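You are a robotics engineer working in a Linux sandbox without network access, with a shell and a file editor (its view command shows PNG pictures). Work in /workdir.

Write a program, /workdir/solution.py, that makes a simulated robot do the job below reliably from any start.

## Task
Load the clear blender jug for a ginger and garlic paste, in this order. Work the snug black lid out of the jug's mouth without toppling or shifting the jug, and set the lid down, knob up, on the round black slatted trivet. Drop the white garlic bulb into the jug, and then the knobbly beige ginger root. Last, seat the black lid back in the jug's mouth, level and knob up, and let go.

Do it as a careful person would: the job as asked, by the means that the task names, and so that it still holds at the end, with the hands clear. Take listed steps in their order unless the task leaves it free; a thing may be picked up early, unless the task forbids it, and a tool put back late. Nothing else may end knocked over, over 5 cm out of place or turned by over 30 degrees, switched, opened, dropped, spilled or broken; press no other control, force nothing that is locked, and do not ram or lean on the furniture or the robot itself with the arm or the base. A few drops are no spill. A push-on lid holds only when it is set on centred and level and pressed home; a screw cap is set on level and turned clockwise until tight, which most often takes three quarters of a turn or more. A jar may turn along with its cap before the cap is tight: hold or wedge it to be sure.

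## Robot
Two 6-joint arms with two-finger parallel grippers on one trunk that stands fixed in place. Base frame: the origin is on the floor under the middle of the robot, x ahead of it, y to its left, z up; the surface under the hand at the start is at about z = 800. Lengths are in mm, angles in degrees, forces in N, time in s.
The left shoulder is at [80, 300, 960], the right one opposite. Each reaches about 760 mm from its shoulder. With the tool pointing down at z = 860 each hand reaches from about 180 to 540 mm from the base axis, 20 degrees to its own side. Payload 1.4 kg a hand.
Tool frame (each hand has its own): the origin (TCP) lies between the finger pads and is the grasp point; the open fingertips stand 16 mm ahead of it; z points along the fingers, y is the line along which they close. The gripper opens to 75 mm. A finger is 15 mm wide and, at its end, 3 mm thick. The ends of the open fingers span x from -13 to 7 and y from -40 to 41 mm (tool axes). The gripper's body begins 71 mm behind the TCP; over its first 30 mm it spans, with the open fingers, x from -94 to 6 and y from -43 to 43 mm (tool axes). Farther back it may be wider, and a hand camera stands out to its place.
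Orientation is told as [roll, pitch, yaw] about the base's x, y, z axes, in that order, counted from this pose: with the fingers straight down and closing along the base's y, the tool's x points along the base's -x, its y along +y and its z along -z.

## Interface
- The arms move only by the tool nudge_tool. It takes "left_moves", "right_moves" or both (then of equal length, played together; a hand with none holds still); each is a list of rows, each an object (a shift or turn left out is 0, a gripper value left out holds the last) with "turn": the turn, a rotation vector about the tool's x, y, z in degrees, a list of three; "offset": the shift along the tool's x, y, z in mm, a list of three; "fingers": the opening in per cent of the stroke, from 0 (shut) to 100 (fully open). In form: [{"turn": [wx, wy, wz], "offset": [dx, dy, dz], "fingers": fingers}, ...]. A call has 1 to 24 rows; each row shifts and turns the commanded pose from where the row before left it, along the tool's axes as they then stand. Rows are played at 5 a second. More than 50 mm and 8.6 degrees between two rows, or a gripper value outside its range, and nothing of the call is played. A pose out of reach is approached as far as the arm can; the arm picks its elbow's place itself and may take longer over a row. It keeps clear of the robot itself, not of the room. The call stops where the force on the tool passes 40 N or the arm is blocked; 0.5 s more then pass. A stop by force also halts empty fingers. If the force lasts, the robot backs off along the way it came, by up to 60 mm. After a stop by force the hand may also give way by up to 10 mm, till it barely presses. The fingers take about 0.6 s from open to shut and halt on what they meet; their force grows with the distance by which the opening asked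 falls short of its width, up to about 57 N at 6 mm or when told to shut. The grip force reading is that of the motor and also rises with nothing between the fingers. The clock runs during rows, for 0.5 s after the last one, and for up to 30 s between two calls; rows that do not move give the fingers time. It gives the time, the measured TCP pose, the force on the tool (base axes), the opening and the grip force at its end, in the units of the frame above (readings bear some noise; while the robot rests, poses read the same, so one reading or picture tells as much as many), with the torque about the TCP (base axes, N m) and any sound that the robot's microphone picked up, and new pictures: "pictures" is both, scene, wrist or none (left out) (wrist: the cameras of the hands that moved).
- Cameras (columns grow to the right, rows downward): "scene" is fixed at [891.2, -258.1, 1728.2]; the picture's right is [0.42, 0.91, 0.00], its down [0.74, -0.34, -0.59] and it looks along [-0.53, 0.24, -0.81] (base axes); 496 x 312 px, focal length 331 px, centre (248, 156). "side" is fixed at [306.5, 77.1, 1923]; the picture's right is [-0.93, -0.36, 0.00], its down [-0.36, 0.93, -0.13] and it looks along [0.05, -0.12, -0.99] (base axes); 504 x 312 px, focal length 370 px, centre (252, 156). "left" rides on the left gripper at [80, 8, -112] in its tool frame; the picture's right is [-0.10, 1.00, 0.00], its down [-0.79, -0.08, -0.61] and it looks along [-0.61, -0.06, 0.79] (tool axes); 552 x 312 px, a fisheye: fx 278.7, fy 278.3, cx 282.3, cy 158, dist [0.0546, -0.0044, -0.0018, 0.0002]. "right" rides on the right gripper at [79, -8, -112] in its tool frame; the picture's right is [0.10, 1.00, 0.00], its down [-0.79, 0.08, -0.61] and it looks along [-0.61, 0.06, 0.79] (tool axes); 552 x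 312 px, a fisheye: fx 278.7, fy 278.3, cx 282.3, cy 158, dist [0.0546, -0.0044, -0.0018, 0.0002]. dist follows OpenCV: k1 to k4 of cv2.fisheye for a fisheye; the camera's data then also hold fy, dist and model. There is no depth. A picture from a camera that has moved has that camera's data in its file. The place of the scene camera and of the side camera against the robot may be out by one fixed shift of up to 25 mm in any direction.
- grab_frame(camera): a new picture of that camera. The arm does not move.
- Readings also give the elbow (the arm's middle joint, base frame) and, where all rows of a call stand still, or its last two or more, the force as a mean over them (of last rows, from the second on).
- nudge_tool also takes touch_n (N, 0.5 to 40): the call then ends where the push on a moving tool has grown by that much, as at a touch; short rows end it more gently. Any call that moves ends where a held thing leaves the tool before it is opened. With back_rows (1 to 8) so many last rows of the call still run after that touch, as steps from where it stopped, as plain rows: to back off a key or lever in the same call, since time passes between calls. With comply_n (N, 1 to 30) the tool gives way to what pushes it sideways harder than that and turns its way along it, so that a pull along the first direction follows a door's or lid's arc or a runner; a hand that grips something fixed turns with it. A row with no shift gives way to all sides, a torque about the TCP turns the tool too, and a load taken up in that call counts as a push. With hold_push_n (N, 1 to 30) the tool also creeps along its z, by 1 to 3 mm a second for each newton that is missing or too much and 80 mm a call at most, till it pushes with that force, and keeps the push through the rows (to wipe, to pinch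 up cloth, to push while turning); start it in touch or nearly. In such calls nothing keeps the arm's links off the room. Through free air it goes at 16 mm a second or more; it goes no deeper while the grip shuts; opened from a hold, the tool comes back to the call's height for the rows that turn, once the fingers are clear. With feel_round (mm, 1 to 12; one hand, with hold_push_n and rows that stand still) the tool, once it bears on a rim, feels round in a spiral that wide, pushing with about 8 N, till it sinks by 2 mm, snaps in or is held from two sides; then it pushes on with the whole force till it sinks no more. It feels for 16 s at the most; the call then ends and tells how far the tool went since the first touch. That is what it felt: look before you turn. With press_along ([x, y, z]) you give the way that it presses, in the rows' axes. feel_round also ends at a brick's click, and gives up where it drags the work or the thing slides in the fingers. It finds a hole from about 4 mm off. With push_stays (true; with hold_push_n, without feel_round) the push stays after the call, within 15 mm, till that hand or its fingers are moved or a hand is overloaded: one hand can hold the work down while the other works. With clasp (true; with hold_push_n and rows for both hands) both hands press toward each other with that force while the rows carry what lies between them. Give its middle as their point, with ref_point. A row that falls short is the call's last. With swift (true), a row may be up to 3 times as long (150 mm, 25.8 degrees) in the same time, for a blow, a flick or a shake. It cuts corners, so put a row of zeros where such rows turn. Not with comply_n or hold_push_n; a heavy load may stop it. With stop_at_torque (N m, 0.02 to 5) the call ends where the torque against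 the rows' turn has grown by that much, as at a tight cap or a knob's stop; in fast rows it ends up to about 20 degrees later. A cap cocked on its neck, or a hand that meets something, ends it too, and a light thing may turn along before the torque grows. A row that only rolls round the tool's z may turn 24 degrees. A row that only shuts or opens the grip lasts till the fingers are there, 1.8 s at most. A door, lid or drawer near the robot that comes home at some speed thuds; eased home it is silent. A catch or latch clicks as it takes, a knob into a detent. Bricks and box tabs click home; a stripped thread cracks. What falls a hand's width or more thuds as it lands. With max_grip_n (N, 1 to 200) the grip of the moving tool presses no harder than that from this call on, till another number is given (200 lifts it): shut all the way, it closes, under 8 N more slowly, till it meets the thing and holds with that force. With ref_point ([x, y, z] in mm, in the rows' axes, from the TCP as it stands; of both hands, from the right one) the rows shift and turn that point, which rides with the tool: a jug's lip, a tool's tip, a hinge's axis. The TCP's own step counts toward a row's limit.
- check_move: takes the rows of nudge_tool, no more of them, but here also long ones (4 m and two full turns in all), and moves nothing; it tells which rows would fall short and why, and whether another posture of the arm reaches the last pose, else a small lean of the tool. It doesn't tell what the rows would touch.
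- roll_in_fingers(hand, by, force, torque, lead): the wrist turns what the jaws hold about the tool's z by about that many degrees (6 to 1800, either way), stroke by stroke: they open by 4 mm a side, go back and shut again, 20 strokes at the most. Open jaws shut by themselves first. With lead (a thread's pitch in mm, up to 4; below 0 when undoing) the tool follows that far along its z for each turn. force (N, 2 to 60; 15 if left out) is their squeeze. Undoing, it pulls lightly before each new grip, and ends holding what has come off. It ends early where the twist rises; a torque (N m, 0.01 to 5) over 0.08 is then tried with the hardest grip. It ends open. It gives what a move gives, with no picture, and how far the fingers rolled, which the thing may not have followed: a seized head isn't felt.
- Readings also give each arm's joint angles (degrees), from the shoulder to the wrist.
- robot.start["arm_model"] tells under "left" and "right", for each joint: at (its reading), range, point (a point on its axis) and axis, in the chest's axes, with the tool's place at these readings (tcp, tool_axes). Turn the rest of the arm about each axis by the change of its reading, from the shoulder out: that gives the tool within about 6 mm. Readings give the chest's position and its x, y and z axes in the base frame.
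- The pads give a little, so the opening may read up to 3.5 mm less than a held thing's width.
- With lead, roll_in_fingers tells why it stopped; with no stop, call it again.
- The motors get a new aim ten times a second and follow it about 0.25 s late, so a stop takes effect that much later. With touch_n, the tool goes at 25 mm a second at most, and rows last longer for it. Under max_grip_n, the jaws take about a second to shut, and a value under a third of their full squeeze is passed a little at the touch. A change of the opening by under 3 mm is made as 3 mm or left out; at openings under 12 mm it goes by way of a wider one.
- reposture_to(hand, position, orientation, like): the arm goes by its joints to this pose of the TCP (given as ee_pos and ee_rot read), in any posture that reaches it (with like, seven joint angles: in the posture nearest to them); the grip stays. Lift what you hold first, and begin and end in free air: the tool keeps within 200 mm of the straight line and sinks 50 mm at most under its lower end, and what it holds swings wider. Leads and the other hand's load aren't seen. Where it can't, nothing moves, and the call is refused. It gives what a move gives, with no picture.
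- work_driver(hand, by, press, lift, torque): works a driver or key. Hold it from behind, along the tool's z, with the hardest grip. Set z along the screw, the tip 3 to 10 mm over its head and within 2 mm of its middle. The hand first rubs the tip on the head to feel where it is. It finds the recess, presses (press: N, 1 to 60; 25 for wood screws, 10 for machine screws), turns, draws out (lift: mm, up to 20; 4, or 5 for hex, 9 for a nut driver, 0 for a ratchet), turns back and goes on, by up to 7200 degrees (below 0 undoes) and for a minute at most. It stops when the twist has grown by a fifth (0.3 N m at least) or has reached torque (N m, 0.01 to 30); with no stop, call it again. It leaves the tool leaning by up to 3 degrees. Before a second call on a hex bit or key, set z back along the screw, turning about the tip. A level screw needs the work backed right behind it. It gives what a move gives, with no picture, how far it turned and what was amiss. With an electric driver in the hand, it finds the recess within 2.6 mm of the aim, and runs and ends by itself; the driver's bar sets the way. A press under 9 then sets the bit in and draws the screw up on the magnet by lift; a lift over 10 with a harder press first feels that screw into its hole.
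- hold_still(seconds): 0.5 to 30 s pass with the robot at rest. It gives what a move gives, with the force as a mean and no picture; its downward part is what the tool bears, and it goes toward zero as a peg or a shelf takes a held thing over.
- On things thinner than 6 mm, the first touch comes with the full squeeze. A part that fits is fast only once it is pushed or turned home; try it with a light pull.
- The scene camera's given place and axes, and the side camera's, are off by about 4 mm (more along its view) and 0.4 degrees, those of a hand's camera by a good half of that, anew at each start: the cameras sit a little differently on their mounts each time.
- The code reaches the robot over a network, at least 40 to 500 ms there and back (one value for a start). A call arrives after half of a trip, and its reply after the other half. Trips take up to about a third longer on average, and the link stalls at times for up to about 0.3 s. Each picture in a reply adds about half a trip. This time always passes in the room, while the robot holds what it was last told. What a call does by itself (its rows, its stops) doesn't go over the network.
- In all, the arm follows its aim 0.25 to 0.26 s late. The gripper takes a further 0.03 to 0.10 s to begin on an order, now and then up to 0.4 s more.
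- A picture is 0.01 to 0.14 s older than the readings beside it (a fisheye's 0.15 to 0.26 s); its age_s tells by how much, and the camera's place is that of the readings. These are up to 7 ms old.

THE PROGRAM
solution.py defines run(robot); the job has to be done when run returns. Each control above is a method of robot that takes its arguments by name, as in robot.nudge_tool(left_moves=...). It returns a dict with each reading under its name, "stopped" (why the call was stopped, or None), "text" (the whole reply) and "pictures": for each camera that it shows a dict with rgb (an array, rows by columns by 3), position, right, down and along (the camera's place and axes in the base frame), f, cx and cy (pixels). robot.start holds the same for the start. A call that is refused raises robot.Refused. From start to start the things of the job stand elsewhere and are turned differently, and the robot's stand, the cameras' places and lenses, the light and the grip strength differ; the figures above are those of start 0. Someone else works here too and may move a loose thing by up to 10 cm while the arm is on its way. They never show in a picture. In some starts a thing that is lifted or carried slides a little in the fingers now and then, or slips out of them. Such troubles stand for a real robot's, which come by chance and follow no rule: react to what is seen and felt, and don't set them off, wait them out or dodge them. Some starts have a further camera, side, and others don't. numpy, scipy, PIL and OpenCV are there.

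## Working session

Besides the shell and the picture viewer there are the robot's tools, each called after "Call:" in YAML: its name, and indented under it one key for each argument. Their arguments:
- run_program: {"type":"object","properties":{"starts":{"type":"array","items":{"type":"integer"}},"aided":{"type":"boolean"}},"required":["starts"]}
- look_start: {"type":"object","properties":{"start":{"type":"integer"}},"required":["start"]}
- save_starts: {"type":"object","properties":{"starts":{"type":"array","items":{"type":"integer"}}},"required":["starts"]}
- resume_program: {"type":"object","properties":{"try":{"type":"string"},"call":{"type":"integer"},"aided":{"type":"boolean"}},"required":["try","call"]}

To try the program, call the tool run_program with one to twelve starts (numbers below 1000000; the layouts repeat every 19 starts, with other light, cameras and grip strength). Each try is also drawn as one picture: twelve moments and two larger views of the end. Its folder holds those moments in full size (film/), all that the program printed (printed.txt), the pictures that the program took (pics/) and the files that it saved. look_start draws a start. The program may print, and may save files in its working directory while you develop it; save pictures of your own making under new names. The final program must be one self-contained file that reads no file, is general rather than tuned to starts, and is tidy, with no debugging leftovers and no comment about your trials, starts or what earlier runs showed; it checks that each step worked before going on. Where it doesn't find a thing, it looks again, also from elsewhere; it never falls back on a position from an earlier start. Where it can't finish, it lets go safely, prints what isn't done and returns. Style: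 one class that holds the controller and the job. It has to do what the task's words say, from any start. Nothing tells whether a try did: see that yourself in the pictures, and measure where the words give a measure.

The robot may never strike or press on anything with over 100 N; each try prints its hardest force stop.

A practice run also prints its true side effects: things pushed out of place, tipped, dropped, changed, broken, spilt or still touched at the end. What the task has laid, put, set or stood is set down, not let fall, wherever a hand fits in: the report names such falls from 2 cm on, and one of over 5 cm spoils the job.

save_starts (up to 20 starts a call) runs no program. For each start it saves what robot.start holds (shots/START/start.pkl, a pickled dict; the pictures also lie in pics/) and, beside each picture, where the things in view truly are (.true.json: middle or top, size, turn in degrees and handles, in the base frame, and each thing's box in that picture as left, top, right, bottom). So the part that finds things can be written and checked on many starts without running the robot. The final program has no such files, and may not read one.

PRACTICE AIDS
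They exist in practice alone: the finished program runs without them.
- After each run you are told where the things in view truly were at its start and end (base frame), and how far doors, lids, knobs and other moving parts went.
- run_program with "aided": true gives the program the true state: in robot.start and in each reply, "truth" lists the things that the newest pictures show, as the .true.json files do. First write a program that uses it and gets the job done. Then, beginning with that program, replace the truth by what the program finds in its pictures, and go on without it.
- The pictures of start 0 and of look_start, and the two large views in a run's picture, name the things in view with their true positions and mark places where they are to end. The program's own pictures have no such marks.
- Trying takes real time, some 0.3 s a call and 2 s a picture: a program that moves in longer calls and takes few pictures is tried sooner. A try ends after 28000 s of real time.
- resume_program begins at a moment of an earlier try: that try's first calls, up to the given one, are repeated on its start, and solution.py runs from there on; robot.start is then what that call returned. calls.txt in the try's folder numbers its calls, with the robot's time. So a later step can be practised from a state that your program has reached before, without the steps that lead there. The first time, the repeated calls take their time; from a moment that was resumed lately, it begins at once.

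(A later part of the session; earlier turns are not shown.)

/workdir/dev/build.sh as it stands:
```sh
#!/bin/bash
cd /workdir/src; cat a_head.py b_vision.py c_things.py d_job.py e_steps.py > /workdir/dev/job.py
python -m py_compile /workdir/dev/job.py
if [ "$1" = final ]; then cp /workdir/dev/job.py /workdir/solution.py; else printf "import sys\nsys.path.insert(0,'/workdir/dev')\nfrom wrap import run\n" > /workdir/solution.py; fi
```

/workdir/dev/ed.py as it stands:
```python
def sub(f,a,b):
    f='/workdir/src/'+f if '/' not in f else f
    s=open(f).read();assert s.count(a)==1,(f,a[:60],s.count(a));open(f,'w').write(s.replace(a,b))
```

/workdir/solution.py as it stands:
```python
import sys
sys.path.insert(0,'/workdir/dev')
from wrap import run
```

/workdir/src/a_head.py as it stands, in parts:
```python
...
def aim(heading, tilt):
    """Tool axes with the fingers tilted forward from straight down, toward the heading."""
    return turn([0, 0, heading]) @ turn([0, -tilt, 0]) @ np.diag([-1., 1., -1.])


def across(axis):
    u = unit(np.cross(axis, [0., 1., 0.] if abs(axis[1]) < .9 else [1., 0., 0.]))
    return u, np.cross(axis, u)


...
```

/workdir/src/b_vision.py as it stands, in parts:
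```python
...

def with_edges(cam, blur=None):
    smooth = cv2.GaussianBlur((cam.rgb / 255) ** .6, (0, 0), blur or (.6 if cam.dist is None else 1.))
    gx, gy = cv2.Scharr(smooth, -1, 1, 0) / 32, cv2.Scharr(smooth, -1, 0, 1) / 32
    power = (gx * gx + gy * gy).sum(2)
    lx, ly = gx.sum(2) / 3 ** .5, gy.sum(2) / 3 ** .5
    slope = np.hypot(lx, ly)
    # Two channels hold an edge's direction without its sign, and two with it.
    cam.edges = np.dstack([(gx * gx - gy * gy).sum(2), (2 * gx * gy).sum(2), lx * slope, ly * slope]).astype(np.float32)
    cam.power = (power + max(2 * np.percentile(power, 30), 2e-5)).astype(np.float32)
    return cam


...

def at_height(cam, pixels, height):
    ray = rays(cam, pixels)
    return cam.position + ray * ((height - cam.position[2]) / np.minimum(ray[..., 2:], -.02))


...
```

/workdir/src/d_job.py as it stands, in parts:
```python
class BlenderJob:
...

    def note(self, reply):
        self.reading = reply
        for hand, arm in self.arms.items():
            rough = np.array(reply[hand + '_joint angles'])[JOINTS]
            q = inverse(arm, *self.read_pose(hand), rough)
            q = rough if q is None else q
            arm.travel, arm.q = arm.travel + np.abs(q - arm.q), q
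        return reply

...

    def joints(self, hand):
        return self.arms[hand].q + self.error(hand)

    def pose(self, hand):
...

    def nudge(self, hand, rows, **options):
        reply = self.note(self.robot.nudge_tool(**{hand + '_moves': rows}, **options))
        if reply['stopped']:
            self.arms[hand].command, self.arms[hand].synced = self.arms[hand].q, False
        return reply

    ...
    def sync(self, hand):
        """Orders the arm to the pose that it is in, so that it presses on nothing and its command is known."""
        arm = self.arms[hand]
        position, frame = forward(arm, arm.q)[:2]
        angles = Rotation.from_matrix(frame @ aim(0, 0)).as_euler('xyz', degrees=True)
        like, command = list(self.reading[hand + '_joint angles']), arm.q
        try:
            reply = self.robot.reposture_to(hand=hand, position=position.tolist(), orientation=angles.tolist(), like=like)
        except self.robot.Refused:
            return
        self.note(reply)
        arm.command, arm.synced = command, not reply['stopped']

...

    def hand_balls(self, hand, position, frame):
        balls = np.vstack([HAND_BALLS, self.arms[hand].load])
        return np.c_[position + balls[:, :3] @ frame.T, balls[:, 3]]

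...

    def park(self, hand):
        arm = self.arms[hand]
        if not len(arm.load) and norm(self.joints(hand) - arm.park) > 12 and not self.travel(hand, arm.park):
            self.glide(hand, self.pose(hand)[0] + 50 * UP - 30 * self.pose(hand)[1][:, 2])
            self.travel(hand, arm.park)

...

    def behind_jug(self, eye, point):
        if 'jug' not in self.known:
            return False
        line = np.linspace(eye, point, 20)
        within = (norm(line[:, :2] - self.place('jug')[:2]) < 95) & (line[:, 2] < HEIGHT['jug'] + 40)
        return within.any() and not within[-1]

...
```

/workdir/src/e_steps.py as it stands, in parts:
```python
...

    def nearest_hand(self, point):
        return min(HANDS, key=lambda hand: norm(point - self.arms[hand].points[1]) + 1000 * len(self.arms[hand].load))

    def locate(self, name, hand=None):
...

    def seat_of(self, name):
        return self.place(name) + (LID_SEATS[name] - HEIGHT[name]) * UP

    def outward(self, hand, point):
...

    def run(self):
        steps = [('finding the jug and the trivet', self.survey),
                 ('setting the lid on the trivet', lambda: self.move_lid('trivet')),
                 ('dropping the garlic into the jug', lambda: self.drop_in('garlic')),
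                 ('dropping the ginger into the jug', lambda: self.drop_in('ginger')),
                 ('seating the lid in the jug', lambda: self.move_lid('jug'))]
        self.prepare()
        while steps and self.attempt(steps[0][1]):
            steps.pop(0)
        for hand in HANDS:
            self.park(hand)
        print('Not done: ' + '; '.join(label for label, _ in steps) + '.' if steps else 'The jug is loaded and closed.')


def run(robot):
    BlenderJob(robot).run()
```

```bash
cd /workdir/dev; python - <<'E'
from ed import sub
sub('d_job.py',"""        angles = Rotation.from_matrix(frame @ aim(0, 0)).as_euler('xyz', degrees=True)
""","""        angles = Rotation.from_matrix(frame @ aim(0, 0)).as_euler('xyz', degrees=True).tolist()
""")
sub('d_job.py',"orientation=angles.tolist(), like=like)","orientation=angles, like=like)")
sub('d_job.py',"""    def note(self, reply):
""","""    def note(self, reply):
        \"\"\"Takes in a reply's readings; the joint angles are refined with the finer pose of the tool.\"\"\"
""")
sub('d_job.py',"""    def joints(self, hand):
""","""    def joints(self, hand):
        \"\"\"The arm's true joint angles, as estimated.\"\"\"
""")
sub('d_job.py',"""    def nudge(self, hand, rows, **options):
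""","""    def nudge(self, hand, rows, **options):
        \"\"\"Plays rows with one hand. After a stop, its command is no longer known.\"\"\"
""")
sub('d_job.py',"""    def hand_balls(self, hand, position, frame):
""","""    def hand_balls(self, hand, position, frame):
        \"\"\"Balls that enclose the hand, and then those of its load, at a pose of the tool.\"\"\"
""")
sub('d_job.py',"""    def park(self, hand):
""","""    def park(self, hand):
        \"\"\"Takes an empty hand out of the way, high and to its own side.\"\"\"
""")
sub('d_job.py',"""    def behind_jug(self, eye, point):
""","""    def behind_jug(self, eye, point):
        \"\"\"Whether the jug stands between an eye and a point.\"\"\"
""")
sub('e_steps.py',"""    def nearest_hand(self, point):
""","""    def nearest_hand(self, point):
        \"\"\"The nearer hand, or the empty one.\"\"\"
""")
sub('e_steps.py',"""    def seat_of(self, name):
""","""    def seat_of(self, name):
        \"\"\"Where the lid's origin is when it lies on the trivet or in the jug.\"\"\"
""")
sub('e_steps.py',"""    def run(self):
""","""    def run(self):
        \"\"\"Does the steps in their order, as far as they work, and draws the hands clear.\"\"\"
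""")
sub('b_vision.py',"""def with_edges(cam, blur=None):
""","""def with_edges(cam, blur=None):
    \"\"\"Adds a picture's edge channels and their local power to it.\"\"\"
""")
sub('b_vision.py',"""def at_height(cam, pixels, height):
""","""def at_height(cam, pixels, height):
    \"\"\"Where the pixels' rays meet a level plane.\"\"\"
""")
sub('a_head.py',"""def across(axis):
""","""def across(axis):
    \"\"\"Two unit vectors square to an axis and to each other.\"\"\"
""")
E
./build.sh; awk 'length>120' job.py | wc -l; wc -l job.py
```

```text
0
1418 job.py
```

Call:
run_program:
  starts: [190,191,194,195,199,206,207,208]
  aided: true

```text
start 190: the program ran to its end; ended at 254 s after 155 calls; force stops 0; side effects: none; picture: runs/020_start190/film.png
truly, at the start (base frame, mm): blender lid middle [494.0, -55.0, 1012.0], turned 166.0 degrees; trivet middle [441.0, 241.0, 809.0], turned 95.0 degrees; garlic bulb middle [457.0, -279.0, 821.0], turned -48.0 degrees; blender jug middle [470.0, -49.0, 903.0], turned 166.0 degrees; ginger root middle [565.0, -227.0, 815.0], turned -26.0 degrees; seed husk middle [504.0, 634.0, 808.0], turned 10.0 degrees; right burner knob middle [757.0, -344.0, 868.0], turned to 0.0 degrees (shut 0.0, open 180.0); sponge middle [660.0, -550.0, 816.0]; husk bowl middle [500.0, 650.0, 818.0], turned -90.0 degrees; seed husk middle [482.0, 656.0, 808.0], turned 80.0 degrees; seed husk middle [512.0, 664.0, 808.0], turned -70.0 degrees; jackfruit seed middle [678.0, 565.0, 811.0], turned -47.0 degrees; jackfruit seed middle [700.0, 573.0, 812.0], turned 0.0 degrees; jackfruit seed middle [713.0, 558.0, 810.0], turned -7.0 degrees; jackfruit seed middle [688.0, 595.0, 811.0], turned -76.0 degrees; jackfruit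 seed middle [671.0, 621.0, 811.0], turned 59.0 degrees
truly, at the end (base frame, mm): blender lid middle [496.0, -55.0, 1012.0], turned 164.0 degrees; trivet middle [441.0, 241.0, 809.0], turned 95.0 degrees; garlic bulb middle [521.0, -80.0, 848.0], turned 21.0 degrees; blender jug middle [470.0, -49.0, 903.0], turned 166.0 degrees; ginger root middle [485.0, -41.0, 849.0], turned 22.0 degrees; husk bowl middle [500.0, 650.0, 818.0], turned -90.0 degrees
truly, parts that move: right burner knob turns from 0 (shut) to 180 (open) degrees: 0 at the start, 0 to 0 on the way, 0 at the end; left burner knob turns from 0 (shut) to 180 (open) degrees: 0 at the start, 0 to 0 on the way, 0 at the end; right vessel cupboard door turns from 0 (shut) to 108 (open) degrees: 0 at the start, 0 to 0 on the way, 0 at the end
The jug is loaded and closed.

start 191: the program ran to its end; ended at 238 s after 139 calls; force stops 0; side effects: none; picture: runs/020_start191/film.png
truly, at the start (base frame, mm): blender lid middle [506.0, 60.0, 1012.0], turned -147.0 degrees; trivet middle [549.0, 295.0, 809.0], turned 4.0 degrees; garlic bulb middle [469.0, -153.0, 821.0], turned 99.0 degrees; blender jug middle [485.0, 46.0, 903.0], turned -147.0 degrees; ginger root middle [584.0, -237.0, 815.0], turned -138.0 degrees; sponge middle [660.0, -450.0, 816.0]; right burner knob middle [757.0, -244.0, 868.0], turned to 0.0 degrees (shut 0.0, open 180.0); left burner knob middle [757.0, 100.0, 868.0], turned to 0.0 degrees (shut 0.0, open 180.0)
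truly, at the end (base frame, mm): blender lid middle [505.0, 60.0, 1012.0], turned -147.0 degrees; trivet middle [549.0, 295.0, 809.0], turned 4.0 degrees; garlic bulb middle [534.0, 61.0, 848.0], turned 129.0 degrees; blender jug middle [485.0, 46.0, 903.0], turned -147.0 degrees; ginger root middle [484.0, 67.0, 859.0], turned -87.0 degrees
truly, parts that move: right burner knob turns from 0 (shut) to 180 (open) degrees: 0 at the start, 0 to 0 on the way, 0 at the end; left burner knob turns from 0 (shut) to 180 (open) degrees: 0 at the start, 0 to 0 on the way, 0 at the end
The jug is loaded and closed.

start 194: the program ran to its end; ended at 247 s after 142 calls; force stops 0; side effects: none; picture: runs/020_start194/film.png
truly, at the start (base frame, mm): blender lid middle [559.0, 62.0, 1012.0], turned -115.0 degrees; trivet middle [593.0, 303.0, 809.0], turned -144.0 degrees; garlic bulb middle [422.0, -206.0, 821.0], turned 5.0 degrees; blender jug middle [549.0, 39.0, 903.0], turned -115.0 degrees; ginger root middle [593.0, -254.0, 815.0], turned 31.0 degrees; sponge middle [710.0, -450.0, 816.0]; right burner knob middle [807.0, -244.0, 868.0], turned to 0.0 degrees (shut 0.0, open 180.0)
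truly, at the end (base frame, mm): blender lid middle [559.0, 63.0, 1012.0], turned -114.0 degrees; trivet middle [593.0, 303.0, 809.0], turned -144.0 degrees; garlic bulb middle [584.0, 74.0, 849.0], turned 45.0 degrees; blender jug middle [549.0, 39.0, 903.0], turned -115.0 degrees; ginger root middle [552.0, 48.0, 844.0], turned -32.0 degrees
truly, parts that move: right burner knob turns from 0 (shut) to 180 (open) degrees: 0 at the start, 0 to 0 on the way, 0 at the end; left burner knob turns from 0 (shut) to 180 (open) degrees: 0 at the start, 0 to 0 on the way, 0 at the end
The jug is loaded and closed.

start 195: the program ran to its end; ended at 228 s after 138 calls; force stops 0; side effects: none; picture: runs/020_start195/film.png
truly, at the start (base frame, mm): blender lid middle [566.0, -36.0, 1012.0], turned -101.0 degrees; trivet middle [630.0, 291.0, 809.0], turned 10.0 degrees; garlic bulb middle [454.0, -318.0, 821.0], turned 30.0 degrees; blender jug middle [561.0, -61.0, 903.0], turned -101.0 degrees; ginger root middle [593.0, -330.0, 815.0], turned -57.0 degrees; husk bowl middle [550.0, 650.0, 818.0], turned -90.0 degrees; seed husk middle [532.0, 656.0, 808.0], turned 80.0 degrees; seed husk middle [562.0, 664.0, 808.0], turned -70.0 degrees; sponge middle [710.0, -550.0, 816.0]; right burner knob middle [807.0, -344.0, 868.0], turned to 0.0 degrees (shut 0.0, open 180.0); jackfruit seed middle [728.0, 565.0, 811.0], turned -47.0 degrees; jackfruit seed middle [750.0, 573.0, 812.0], turned 0.0 degrees
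truly, at the end (base frame, mm): blender lid middle [566.0, -33.0, 1012.0], turned -101.0 degrees; trivet middle [630.0, 291.0, 809.0], turned 10.0 degrees; garlic bulb middle [593.0, -39.0, 849.0], turned 58.0 degrees; blender jug middle [561.0, -60.0, 903.0], turned -101.0 degrees; ginger root middle [557.0, -29.0, 862.0], turned -61.0 degrees
truly, parts that move: right burner knob turns from 0 (shut) to 180 (open) degrees: 0 at the start, 0 to 0 on the way, 0 at the end; left burner knob turns from 0 (shut) to 180 (open) degrees: 0 at the start, 0 to 0 on the way, 0 at the end
The jug is loaded and closed.

start 199: the program ran to its end; ended at 271 s after 157 calls; force stops 0; side effects: none; picture: runs/020_start199/film.png
truly, at the start (base frame, mm): blender lid middle [526.0, 52.0, 1012.0], turned -164.0 degrees; trivet middle [507.0, 340.0, 809.0], turned -168.0 degrees; garlic bulb middle [536.0, -117.0, 821.0], turned -104.0 degrees; blender jug middle [502.0, 45.0, 903.0], turned -164.0 degrees; ginger root middle [633.0, -205.0, 815.0], turned 47.0 degrees; sponge middle [710.0, -450.0, 816.0]; right burner knob middle [807.0, -244.0, 868.0], turned to 0.0 degrees (shut 0.0, open 180.0)
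truly, at the end (base frame, mm): blender lid middle [530.0, 51.0, 1012.0], turned -163.0 degrees; trivet middle [507.0, 340.0, 809.0], turned -168.0 degrees; garlic bulb middle [544.0, 29.0, 849.0], turned -70.0 degrees; blender jug middle [502.0, 45.0, 903.0], turned -164.0 degrees; ginger root middle [522.0, 57.0, 853.0], turned -14.0 degrees
truly, parts that move: right burner knob turns from 0 (shut) to 180 (open) degrees: 0 at the start, 0 to 0 on the way, 0 at the end; left burner knob turns from 0 (shut) to 180 (open) degrees: 0 at the start, 0 to 0 on the way, 0 at the end; right vessel cupboard door turns from 0 (shut) to 108 (open) degrees: 0 at the start, 0 to 0 on the way, 0 at the end
The jug is loaded and closed.

start 206: the program ran to its end; ended at 345 s after 182 calls; force stops 0; side effects: none; picture: runs/020_start206/film.png
truly, at the start (base frame, mm): blender lid middle [630.0, 50.0, 1012.0], turned -90.0 degrees; trivet middle [539.0, 282.0, 809.0], turned -108.0 degrees; garlic bulb middle [433.0, -234.0, 821.0], turned 99.0 degrees; blender jug middle [630.0, 25.0, 903.0], turned -90.0 degrees; ginger root middle [529.0, -234.0, 815.0], turned 168.0 degrees; sponge middle [710.0, -450.0, 816.0]; right burner knob middle [807.0, -244.0, 868.0], turned to 0.0 degrees (shut 0.0, open 180.0)
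truly, at the end (base frame, mm): blender lid middle [631.0, 52.0, 1012.0], turned -92.0 degrees; trivet middle [539.0, 282.0, 809.0], turned -108.0 degrees; garlic bulb middle [646.0, 72.0, 849.0], turned 103.0 degrees; blender jug middle [630.0, 25.0, 903.0], turned -90.0 degrees; ginger root middle [612.0, 57.0, 855.0], turned -100.0 degrees
truly, parts that move: right burner knob turns from 0 (shut) to 180 (open) degrees: 0 at the start, 0 to 0 on the way, 0 at the end; left burner knob turns from 0 (shut) to 180 (open) degrees: 0 at the start, 0 to 0 on the way, 0 at the end
The jug is loaded and closed.

start 207: the program ran to its end; ended at 321 s after 168 calls; force stops 0; side effects: none; picture: runs/020_start207/film.png
truly, at the start (base frame, mm): blender lid middle [502.0, -90.0, 1012.0], turned -80.0 degrees; trivet middle [436.0, 216.0, 809.0], turned -169.0 degrees; garlic bulb middle [381.0, -174.0, 821.0], turned 171.0 degrees; blender jug middle [506.0, -115.0, 903.0], turned -80.0 degrees; ginger root middle [571.0, -380.0, 815.0], turned 113.0 degrees; seed husk middle [504.0, 634.0, 808.0], turned 10.0 degrees; right burner knob middle [757.0, -344.0, 868.0], turned to 0.0 degrees (shut 0.0, open 180.0); sponge middle [660.0, -550.0, 816.0]; husk bowl middle [500.0, 650.0, 818.0], turned -90.0 degrees; seed husk middle [482.0, 656.0, 808.0], turned 80.0 degrees; seed husk middle [512.0, 664.0, 808.0], turned -70.0 degrees; jackfruit seed middle [700.0, 573.0, 812.0], turned 0.0 degrees; jackfruit seed bowl middle [710.0, 595.0, 825.0], turned -90.0 degrees; chilli middle [830.0, 350.0, 816.0], turned -20.0 degrees
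truly, at the end (base frame, mm): blender lid middle [503.0, -91.0, 1012.0], turned -86.0 degrees; trivet middle [436.0, 216.0, 809.0], turned -169.0 degrees; garlic bulb middle [465.0, -81.0, 849.0], turned 156.0 degrees; blender jug middle [506.0, -115.0, 903.0], turned -80.0 degrees; ginger root middle [513.0, -100.0, 850.0], turned -149.0 degrees; husk bowl middle [500.0, 650.0, 818.0], turned -90.0 degrees
truly, parts that move: right burner knob turns from 0 (shut) to 180 (open) degrees: 0 at the start, 0 to 0 on the way, 0 at the end; left burner knob turns from 0 (shut) to 180 (open) degrees: 0 at the start, 0 to 0 on the way, 0 at the end; right vessel cupboard door turns from 0 (shut) to 108 (open) degrees: 0 at the start, 0 to 0 on the way, 0 at the end
The jug is loaded and closed.

start 208: the program ran to its end; ended at 242 s after 140 calls; force stops 0; side effects: none; picture: runs/020_start208/film.png
truly, at the start (base frame, mm): blender lid middle [522.0, -57.0, 1012.0], turned 147.0 degrees; trivet middle [647.0, 339.0, 809.0], turned 24.0 degrees; garlic bulb middle [507.0, -260.0, 821.0], turned 110.0 degrees; blender jug middle [501.0, -44.0, 903.0], turned 147.0 degrees; ginger root middle [647.0, -261.0, 815.0], turned -54.0 degrees; sponge middle [710.0, -500.0, 816.0]; right burner knob middle [807.0, -294.0, 868.0], turned to 0.0 degrees (shut 0.0, open 180.0); husk bowl middle [550.0, 700.0, 818.0], turned -90.0 degrees; seed husk middle [532.0, 706.0, 808.0], turned 80.0 degrees
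truly, at the end (base frame, mm): blender lid middle [525.0, -56.0, 1012.0], turned 148.0 degrees; trivet middle [647.0, 339.0, 809.0], turned 24.0 degrees; garlic bulb middle [550.0, -63.0, 848.0], turned 155.0 degrees; blender jug middle [501.0, -43.0, 903.0], turned 147.0 degrees; ginger root middle [502.0, -38.0, 852.0], turned 54.0 degrees
truly, parts that move: right burner knob turns from 0 (shut) to 180 (open) degrees: 0 at the start, 0 to 0 on the way, 0 at the end; left burner knob turns from 0 (shut) to 180 (open) degrees: 0 at the start, 0 to 0 on the way, 0 at the end; dial turns from 0 (shut) to 355 (open) degrees: 0 at the start, 0 to 0 on the way, 0 at the end
The jug is loaded and closed.
```

```bash
cd /workdir/dev; python s.py 020; grep -v "TEXT taken\|  glide" ../runs/020_start199/log.txt | tail -32 | cut -c1-200
```

```text
020_start190 155 253.7 END cpu 11 e | +l +t t48 50.6 +l +g 43.7 +g 29.0 +g 28.5 t50 50.6 +l | 77:thud 92:STOP 92:glideFAIL 95:put_back 95:drop_in[ginger] 111:thud |  True lid:[ 496 -55 1004.6]/0 jug:[ 494.3 -55 1005.5]/0
020_start191 139 238.3 END cpu 12 e | +l +t t40 51.0 +l +g 42.7 +g 41.0 t40 51.0 +l | 76:thud 101:thud |  True lid:[ 505 60 1004.6]/0 jug:[ 506 59.6 1005.5]/0
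020_start194 142 246.6 END cpu 12 e | +l +t t46 51.1 +l +g 44.1 +g 28.9 t46 50.9 +l | 81:thud 102:thud |  True lid:[ 559 63 1004.6]/0 jug:[ 559.6 61.7 1005.5]/0
020_start195 138 228.0 END cpu 12 e | +l +t t58 50.5 +l +g 42.9 +g 29.0 t58 50.5 +l | 79:thud |  True lid:[ 566 -33 1004.6]/0 jug:[ 565.8 -35.5 1005.5]/0
020_start199 157 270.6 END cpu 13 e | +l +t t42 49.6 +l +g 43.4 +g 24.9 +g 29.0 t42 49.4 +l | 76:thud 95:STOP 95:travelFAIL 95:carry_food[right] 97:put_back 97:drop_in[ginger] |  True lid:[ 530 51 1004.6]/0 jug:[ 526 51.9 1005.5]/0
020_start206 182 344.7 END cpu 22 e | +l +t t58 50.5 +l +g 42.9 +g 28.7 29.0 t58 50.8 +l t58 +l 50.5 +l | 82:thud 98:STOP 98:glideFAIL 100:glideFAIL 100:put_back 100:drop_in[ginger] 116:thud 140:STOP 140:glideFAIL 142:take_lid[left] 142:move_lid[jug] |  True lid:[ 631 52 1004.6]/0 jug:[ 630 50 1005.5]/0
020_start207 168 320.6 END cpu 12 e | +l +t t54 50.4 +l +g 44.2 +g 28.8 28.3 t52 50.1 +l | 80:thud 98:STOP 98:glideFAIL 100:put_back 100:drop_in[ginger] 112:OFFTRACK 113:settleFAIL 115:drop_in[ginger] 129:thud |  True lid:[ 503 -91 1004.6]/0 jug:[ 501.7 -90.4 1005.5]/0
020_start208 140 241.8 END cpu 11 e | +l +t t52 50.6 +l +g 43.4 +g 28.9 t50 50.6 +l | 77:thud 99:thud |  True lid:[ 525 -56 1004.6]/0 jug:[ 522 -56.6 1005.5]/0
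117 202.1   fingers 75 -> 75.0 0.1
119 206.7   travel r [ 399.4  -41.9 1041.2] tilt 24 
120 207.6 lies_in_jug ['ginger'] -> True 
120 207.6 drop_in ['ginger'] -> True 
121 211.2   travel r [ 300.4 -398.7 1090.6] tilt 25 
122 214.0   travel l [ 387.1  134.2 1041.7] tilt 24 
123 214.9   see jug left sc 0.65 d 403 raw-true [ 4.6  1.6 -3.3] lean 0.0 est-true [3.6 4.  0. ] handle -165(-164.0) 1.79/0.65 deficit 0.00 n 1
124 217.4   travel l [432.3 342.  980.1] tilt 12 
125 218.4   see lid left sc 0.44 d 304 raw-true [-2.6 11.8 -2.5] lean 1.7 est-true [-5.9  9.8  1. ] 
125 218.4 lid_tilt ['left'] -> 42 lid:[511  341  829.6]/0 jug:[ 526    51.9 1005.5]/0
126 221.0   travel l [425.8 343.1 908.5] tilt 42 
127 221.9   see lid left sc 0.44 d 241 raw-true [-4.2 10.5  3.7] lean 0.6 est-true [-6.3  9.6  1.1] 
129 224.8   see lid left sc 0.47 d 191 raw-true [-10.8   6.6   1.4] lean 3.4 est-true [-6.3  8.8  1.4] 
131 227.4   see lid left sc 0.45 d 166 raw-true [-6.4  8.4  1.4] lean 1.9 est-true [-5.7  8.8  1.6] 
137 235.8   fingers 0 -> 49.4 58.9
139 240.3 take_lid ['left'] -> True lid:[512  342  875.6]/0 jug:[ 526    51.9 1005.5]/0
142 247.7 carry_lid ['left'] -> True lid:[ 532    52  1050.6]/1 jug:[ 526    51.9 1005.5]/0
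143 247.7   see jug scene sc 0.54 d 1042 raw-true [ 3.7  3.6 -2. ] lean 0.0 est-true [ 3.8  3.  -0. ] handle -165(-164.0) 2.08/0.71 deficit 0.00 n 1
143 247.7 confirm ['scene', 'jug'] -> True 
143 247.7 stays_put ['jug'] -> True 
145 250.4   held [12.7  0.3 28.5] ax [-37.2  -0.3 -43.6] sc 0.61 est-true [3.  2.3 2.2] lean 0.8 lid:[ 531    51  1021.6]/1 jug:[ 526    51.9 1005.5]/0
149 256.9   held [12.3  0.7 28.8] ax [-37.   -0.2 -43.7] sc 0.61 est-true [3.3 2.  0.9] lean 0.8 lid:[ 527    53  1005.6]/1 jug:[ 526    51.9 1005.5]/0
149 256.9   push 1.5 height 1.0 axis [-0.7  0.4] shift [0. 0. 0.] lid:[ 527    53  1005.6]/1 jug:[ 526    51.9 1005.5]/0
151 259.5   held [12.8  0.4 28.7] ax [-37.1  -0.2 -43.7] sc 0.59 est-true [ 2.7  2.7 -0.7] lean 0.1 lid:[ 527    52  1005.6]/1 jug:[ 526    51.9 1005.5]/0
151 259.5   push 5.0 height -0.6 axis [0.1 0.1] shift [0. 0. 0.] lid:[ 527    52  1005.6]/1 jug:[ 526    51.9 1005.5]/0
153 262.1   fingers 75 -> 75.0 0.0
154 264.4 lower_lid ['left', 'jug'] -> True lid:[ 530    51  1004.6]/0 jug:[ 526    51.9 1005.5]/0
156 266.9   see lid left sc 0.64 d 202 raw-true [2.3 1.9 1.6] lean 1.6 est-true [2.3 2.2 0.6] NEW handle -165(-164.0) 0.10/0.07 deficit 0.00 n 72
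156 266.9 lid_lies_on ['left', 'jug'] -> True lid:[ 530    51  1004.6]/0 jug:[ 526    51.9 1005.5]/0
156 266.9 move_lid ['jug'] -> True lid:[ 530    51  1004.6]/0 jug:[ 526    51.9 1005.5]/0
157 270.6   travel l [ 300.2  400.7 1085.1] tilt 25 
157 270.6 END cpu 13 err [-0.5  0.2  1.2 -0.5  0.5 -2.8] [ 0.1 -0.1  0.2 -0.7 -0.6  0.6]
```

```bash
cd /workdir/runs; grep -v "TEXT taken" 020_start207/log.txt | sed -n '/^ 9[7-9] /,/^12[2] /p' | cut -c1-170 | head -50; echo;  grep -v "TEXT taken" 020_start206/log.txt | sed -n '/^ 9[7-9] /,/^10[3] /p;/^139 /,/^157 /p' | cut -c1-170 | head -60
```

```text
 97 177.8   fingers 0 -> 28.8 27.7
 98 180.4 STOPPED stopped in row 6 (right hand): the held thing left the tool; the commanded pose is now the 75.0 0.0
 98 180.4   glide r [ 569.5 -394.7  894.7] miss [  4.7  -3.9 -19.8] F [-10.6, 1.4, -2.0] FAIL
 99 182.0   fingers 75 -> 74.8 0.0
100 184.7   glide r [ 565.4 -389.9  934.6] miss [23.9 -3.9 10.3] F [-12.0, 0.9, -4.1] 
100 184.7 put_back ['right'] -> False 
100 184.7 drop_in ['ginger'] -> False 
101 185.8 SYNC right
102 189.3   travel r [ 489.6 -376.5  954.5] tilt 9 
103 190.3   see ginger right sc 0.93 d 288 raw-true [-12.6  -9.    0. ] lean 0.0 est-true [-6.1 -6.4 -0. ] 
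103 190.3   plan [ 555.1 -388.6  825.5] z [  9.8  -1.8 -56.4] closing 12 open 75
104 194.3   travel r [ 547.3 -388.3  887.9] tilt 9 
105 195.4   see ginger right sc 0.99 d 200 raw-true [-16.8  -3.5   0. ] lean 0.0 est-true [-11.1  -5.3   0.1] 
105 195.4   plan [ 555.6 -394.6  825.5] z [  9.8  -1.8 -56.4] closing 12 open 75
106 196.8   fingers 75 -> 74.8 0.0
107 198.6   glide r [ 552.4 -394.   862.8] miss [ -7.    0.6 -15.7] F [5.6, -1.7, 1.1] 
108 200.1   glide r [ 552.4 -394.   862.8] miss [-4.1  1.6 -9.3] F [-4.0, 1.2, -0.6] 
109 201.5   glide r [ 552.4 -394.   862.8] miss [-0.5 -0.  -6. ] F [-2.0, 0.4, -1.6] 
110 203.0   glide r [ 552.4 -394.   862.8] miss [ -4.9   1.1 -11.4] F [3.9, -1.0, -1.0] 
111 205.0   glide r [ 555.6 -394.6  825.5] miss [-9.8  1.3 -8.1] F [4.4, -1.5, 4.9] 
112 206.8   glide r [ 555.6 -394.6  825.5] miss [-7.3  2.2 -7.1] F [0.1, -0.5, 1.4] 
112 206.8 OFFTRACK right
113 207.9 SYNC right
113 207.9   settle r [ 555.6 -394.6  825.5] miss [-7.5  1.8 -6.3] F [4.7, -0.8, 1.2] FAIL
114 209.0   fingers 75 -> 74.8 0.1
115 211.7   glide r [ 543.2 -392.1  883.6] miss [-0.6  0.4 -2.9] F [-0.3, 0.7, -2.4] 
115 211.7 drop_in ['ginger'] -> False 
116 215.4   travel r [ 481.1 -375.9  960. ] tilt 9 
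117 216.4   see ginger right sc 0.93 d 297 raw-true [-13.9  -5.8   0. ] lean 0.0 est-true [-11.4  -5.4   0.1] 
117 216.4   plan [ 575.9 -403.3  823.3] z [ 19.3  -3.5 -53.8] closing 67 open 72
118 218.8   travel r [ 565.4 -401.3  901. ] tilt 21 
119 220.0   see ginger right sc 0.73 d 193 raw-true [-11.8 -12.6   0. ] lean 0.0 est-true [-11.3  -7.    0. ] 
119 220.0   plan [ 572.  -404.1  823.1] z [ 19.3  -3.5 -53.8] closing 67 open 68
120 222.1   fingers 68 -> 66.9 0.1
121 224.0   glide r [ 565.6 -402.9  860. ] miss [-0.6  0.4  0. ] F [0.5, -0.1, 2.5] 
122 226.2   glide r [ 572.  -404.1  823.1] miss [-1.1 -0.3 -0.3] F [-5.8, 2.4, 1.7] 

 97 177.9   fingers 0 -> 28.7 27.0
 98 180.8 STOPPED stopped in row 8 (right hand): the held thing left the tool; the commanded pose is now the 74.6 0.0
 98 180.8   glide r [ 536.5 -236.6  896.1] miss [1.6 0.1 3.5] F [-8.5, -0.5, -2.5] FAIL
 99 182.5   fingers 75 -> 74.9 0.1
100 184.8   glide r [ 531.7 -237.1  961.2] miss [  9.1   0.9 -17.9] F [-3.5, 0.1, -2.5] FAIL
100 184.8 put_back ['right'] -> False 
100 184.8 drop_in ['ginger'] -> False 
101 185.9 SYNC right
102 187.9   travel r [ 451.2 -243.8  965.5] tilt 11 
103 189.0   see ginger right sc 0.94 d 298 raw-true [-10.   -1.6   0. ] lean 0.0 est-true [-19.    3.9   0.1] 
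139 259.1   fingers 0 -> 50.8 57.0
140 261.7 STOPPED stopped in row 8 (left hand): the held thing left the tool; the commanded pose is now the  0.0 74.9
140 261.7   glide l [521.3 291.  878.5] miss [ 5.7 -0.5  1. ] F [0.5, 0.5, -0.3] FAIL
141 263.2   fingers 75 -> 74.9 0.1
142 265.7   glide l [496.8 291.2 927.2] miss [-0.   0.2 -0.9] F [3.9, -0.3, -0.7] 
142 265.7 take_lid ['left'] -> False lid:[539  283  829.6]/0 jug:[ 630    50  1005.5]/0
142 265.7 move_lid ['jug'] -> False lid:[539  283  829.6]/0 jug:[ 630    50  1005.5]/0
143 266.8 SYNC left
144 269.6   travel l [ 475.8  120.4 1043.2] tilt 24 
145 270.7   see jug left sc 0.52 d 412 raw-true [ 1.5  0.3 -8.6] lean 0.0 est-true [-5.   4.8 -0.1] handle -90(-90.0) 2.26/0.90 deficit 0.00 n 1
146 274.2   travel l [ 296.5  400.3 1088.6] tilt 24 
149 279.1   travel l [466.4 290.7 980.9] tilt 12 
150 280.2   see lid left sc 0.50 d 291 raw-true [-11.6   7.8   2.1] lean 3.7 REJECTED 
150 280.2   see lid left sc 0.48 d 290 raw-true [-12.4   7.9   2.8] lean 4.4 REJECTED 
150 280.2   see lid left sc 0.50 d 291 raw-true [-11.6   7.8   2.1] lean 3.7 est-true [-11.6   7.8   2.1] NEW 
150 280.2 lid_tilt ['left'] -> 58 lid:[539  283  829.6]/0 jug:[ 630    50  1005.5]/0
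151 285.9   travel l [444.1 287.9 909.4] tilt 55 
152 287.0   see lid left sc 0.52 d 231 raw-true [-12.5   7.    2. ] lean 1.4 REJECTED 
152 287.0   see lid left sc 0.52 d 231 raw-true [-12.5   7.    2. ] lean 1.4 REJECTED 
152 287.0   see lid left sc 0.52 d 231 raw-true [-12.5   7.    2. ] lean 1.4 est-true [-12.5   6.8   0.7] NEW 
153 291.1   glide l [480.7 290.8 883.4] miss [ 0.2 -0.6 -0.3] F [-3.1, -1.3, 1.1] 
154 292.2   see lid left sc 0.57 d 189 raw-true [-10.3   8.7   0.5] lean 0.5 est-true [-11.3   7.9   0.7] 
155 294.3   glide l [505.6 291.3 866.7] miss [0.5 0.7 0.5] F [-4.9, 0.0, 1.2] 
156 295.3   see lid left sc 0.47 d 162 raw-true [-9.8  8.1  0.7] lean 0.6 est-true [-10.6   8.    0.7] 
157 299.3   glide l [519.4 291.2 862.6] miss [-0.2 -0.5 -0.7] F [-4.2, -0.8, 0.6] 
```

```bash
cd /workdir/dev; ./build.sh final; head -14 ../solution.py; tail -22 ../solution.py; grep -n -i "open(\|truth\|pickle\|debug\|start [0-9]\|trial\|print(" ../solution.py
```

```text
"""Loads the blender jug: lid onto the trivet, garlic and ginger into the jug, lid back on.

Things are found by their outlines in the pictures. Every sighting feeds one estimate of where
the things stand and of how far the arms' joints and the fixed cameras are off their readings.
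Lengths are in mm and angles in degrees; poses are true ones, in the base frame.
"""
from itertools import product
from types import SimpleNamespace as Record

import cv2
import numpy as np
from scipy.linalg import block_diag
from scipy.ndimage import minimum_filter
from scipy.spatial.transform import Rotation
                    self.sync(hand)
                    if len(self.arms[hand].load):
                        self.set_down(hand)
        return False

    def run(self):
        """Does the steps in their order, as far as they work, and draws the hands clear."""
        steps = [('finding the jug and the trivet', self.survey),
                 ('setting the lid on the trivet', lambda: self.move_lid('trivet')),
                 ('dropping the garlic into the jug', lambda: self.drop_in('garlic')),
                 ('dropping the ginger into the jug', lambda: self.drop_in('ginger')),
                 ('seating the lid in the jug', lambda: self.move_lid('jug'))]
        self.prepare()
        while steps and self.attempt(steps[0][1]):
            steps.pop(0)
        for hand in HANDS:
            self.park(hand)
        print('Not done: ' + '; '.join(label for label, _ in steps) + '.' if steps else 'The jug is loaded and closed.')


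def run(robot):
    BlenderJob(robot).run()
1414:        print('Not done: ' + '; '.join(label for label, _ in steps) + '.' if steps else 'The jug is loaded and closed.')
```

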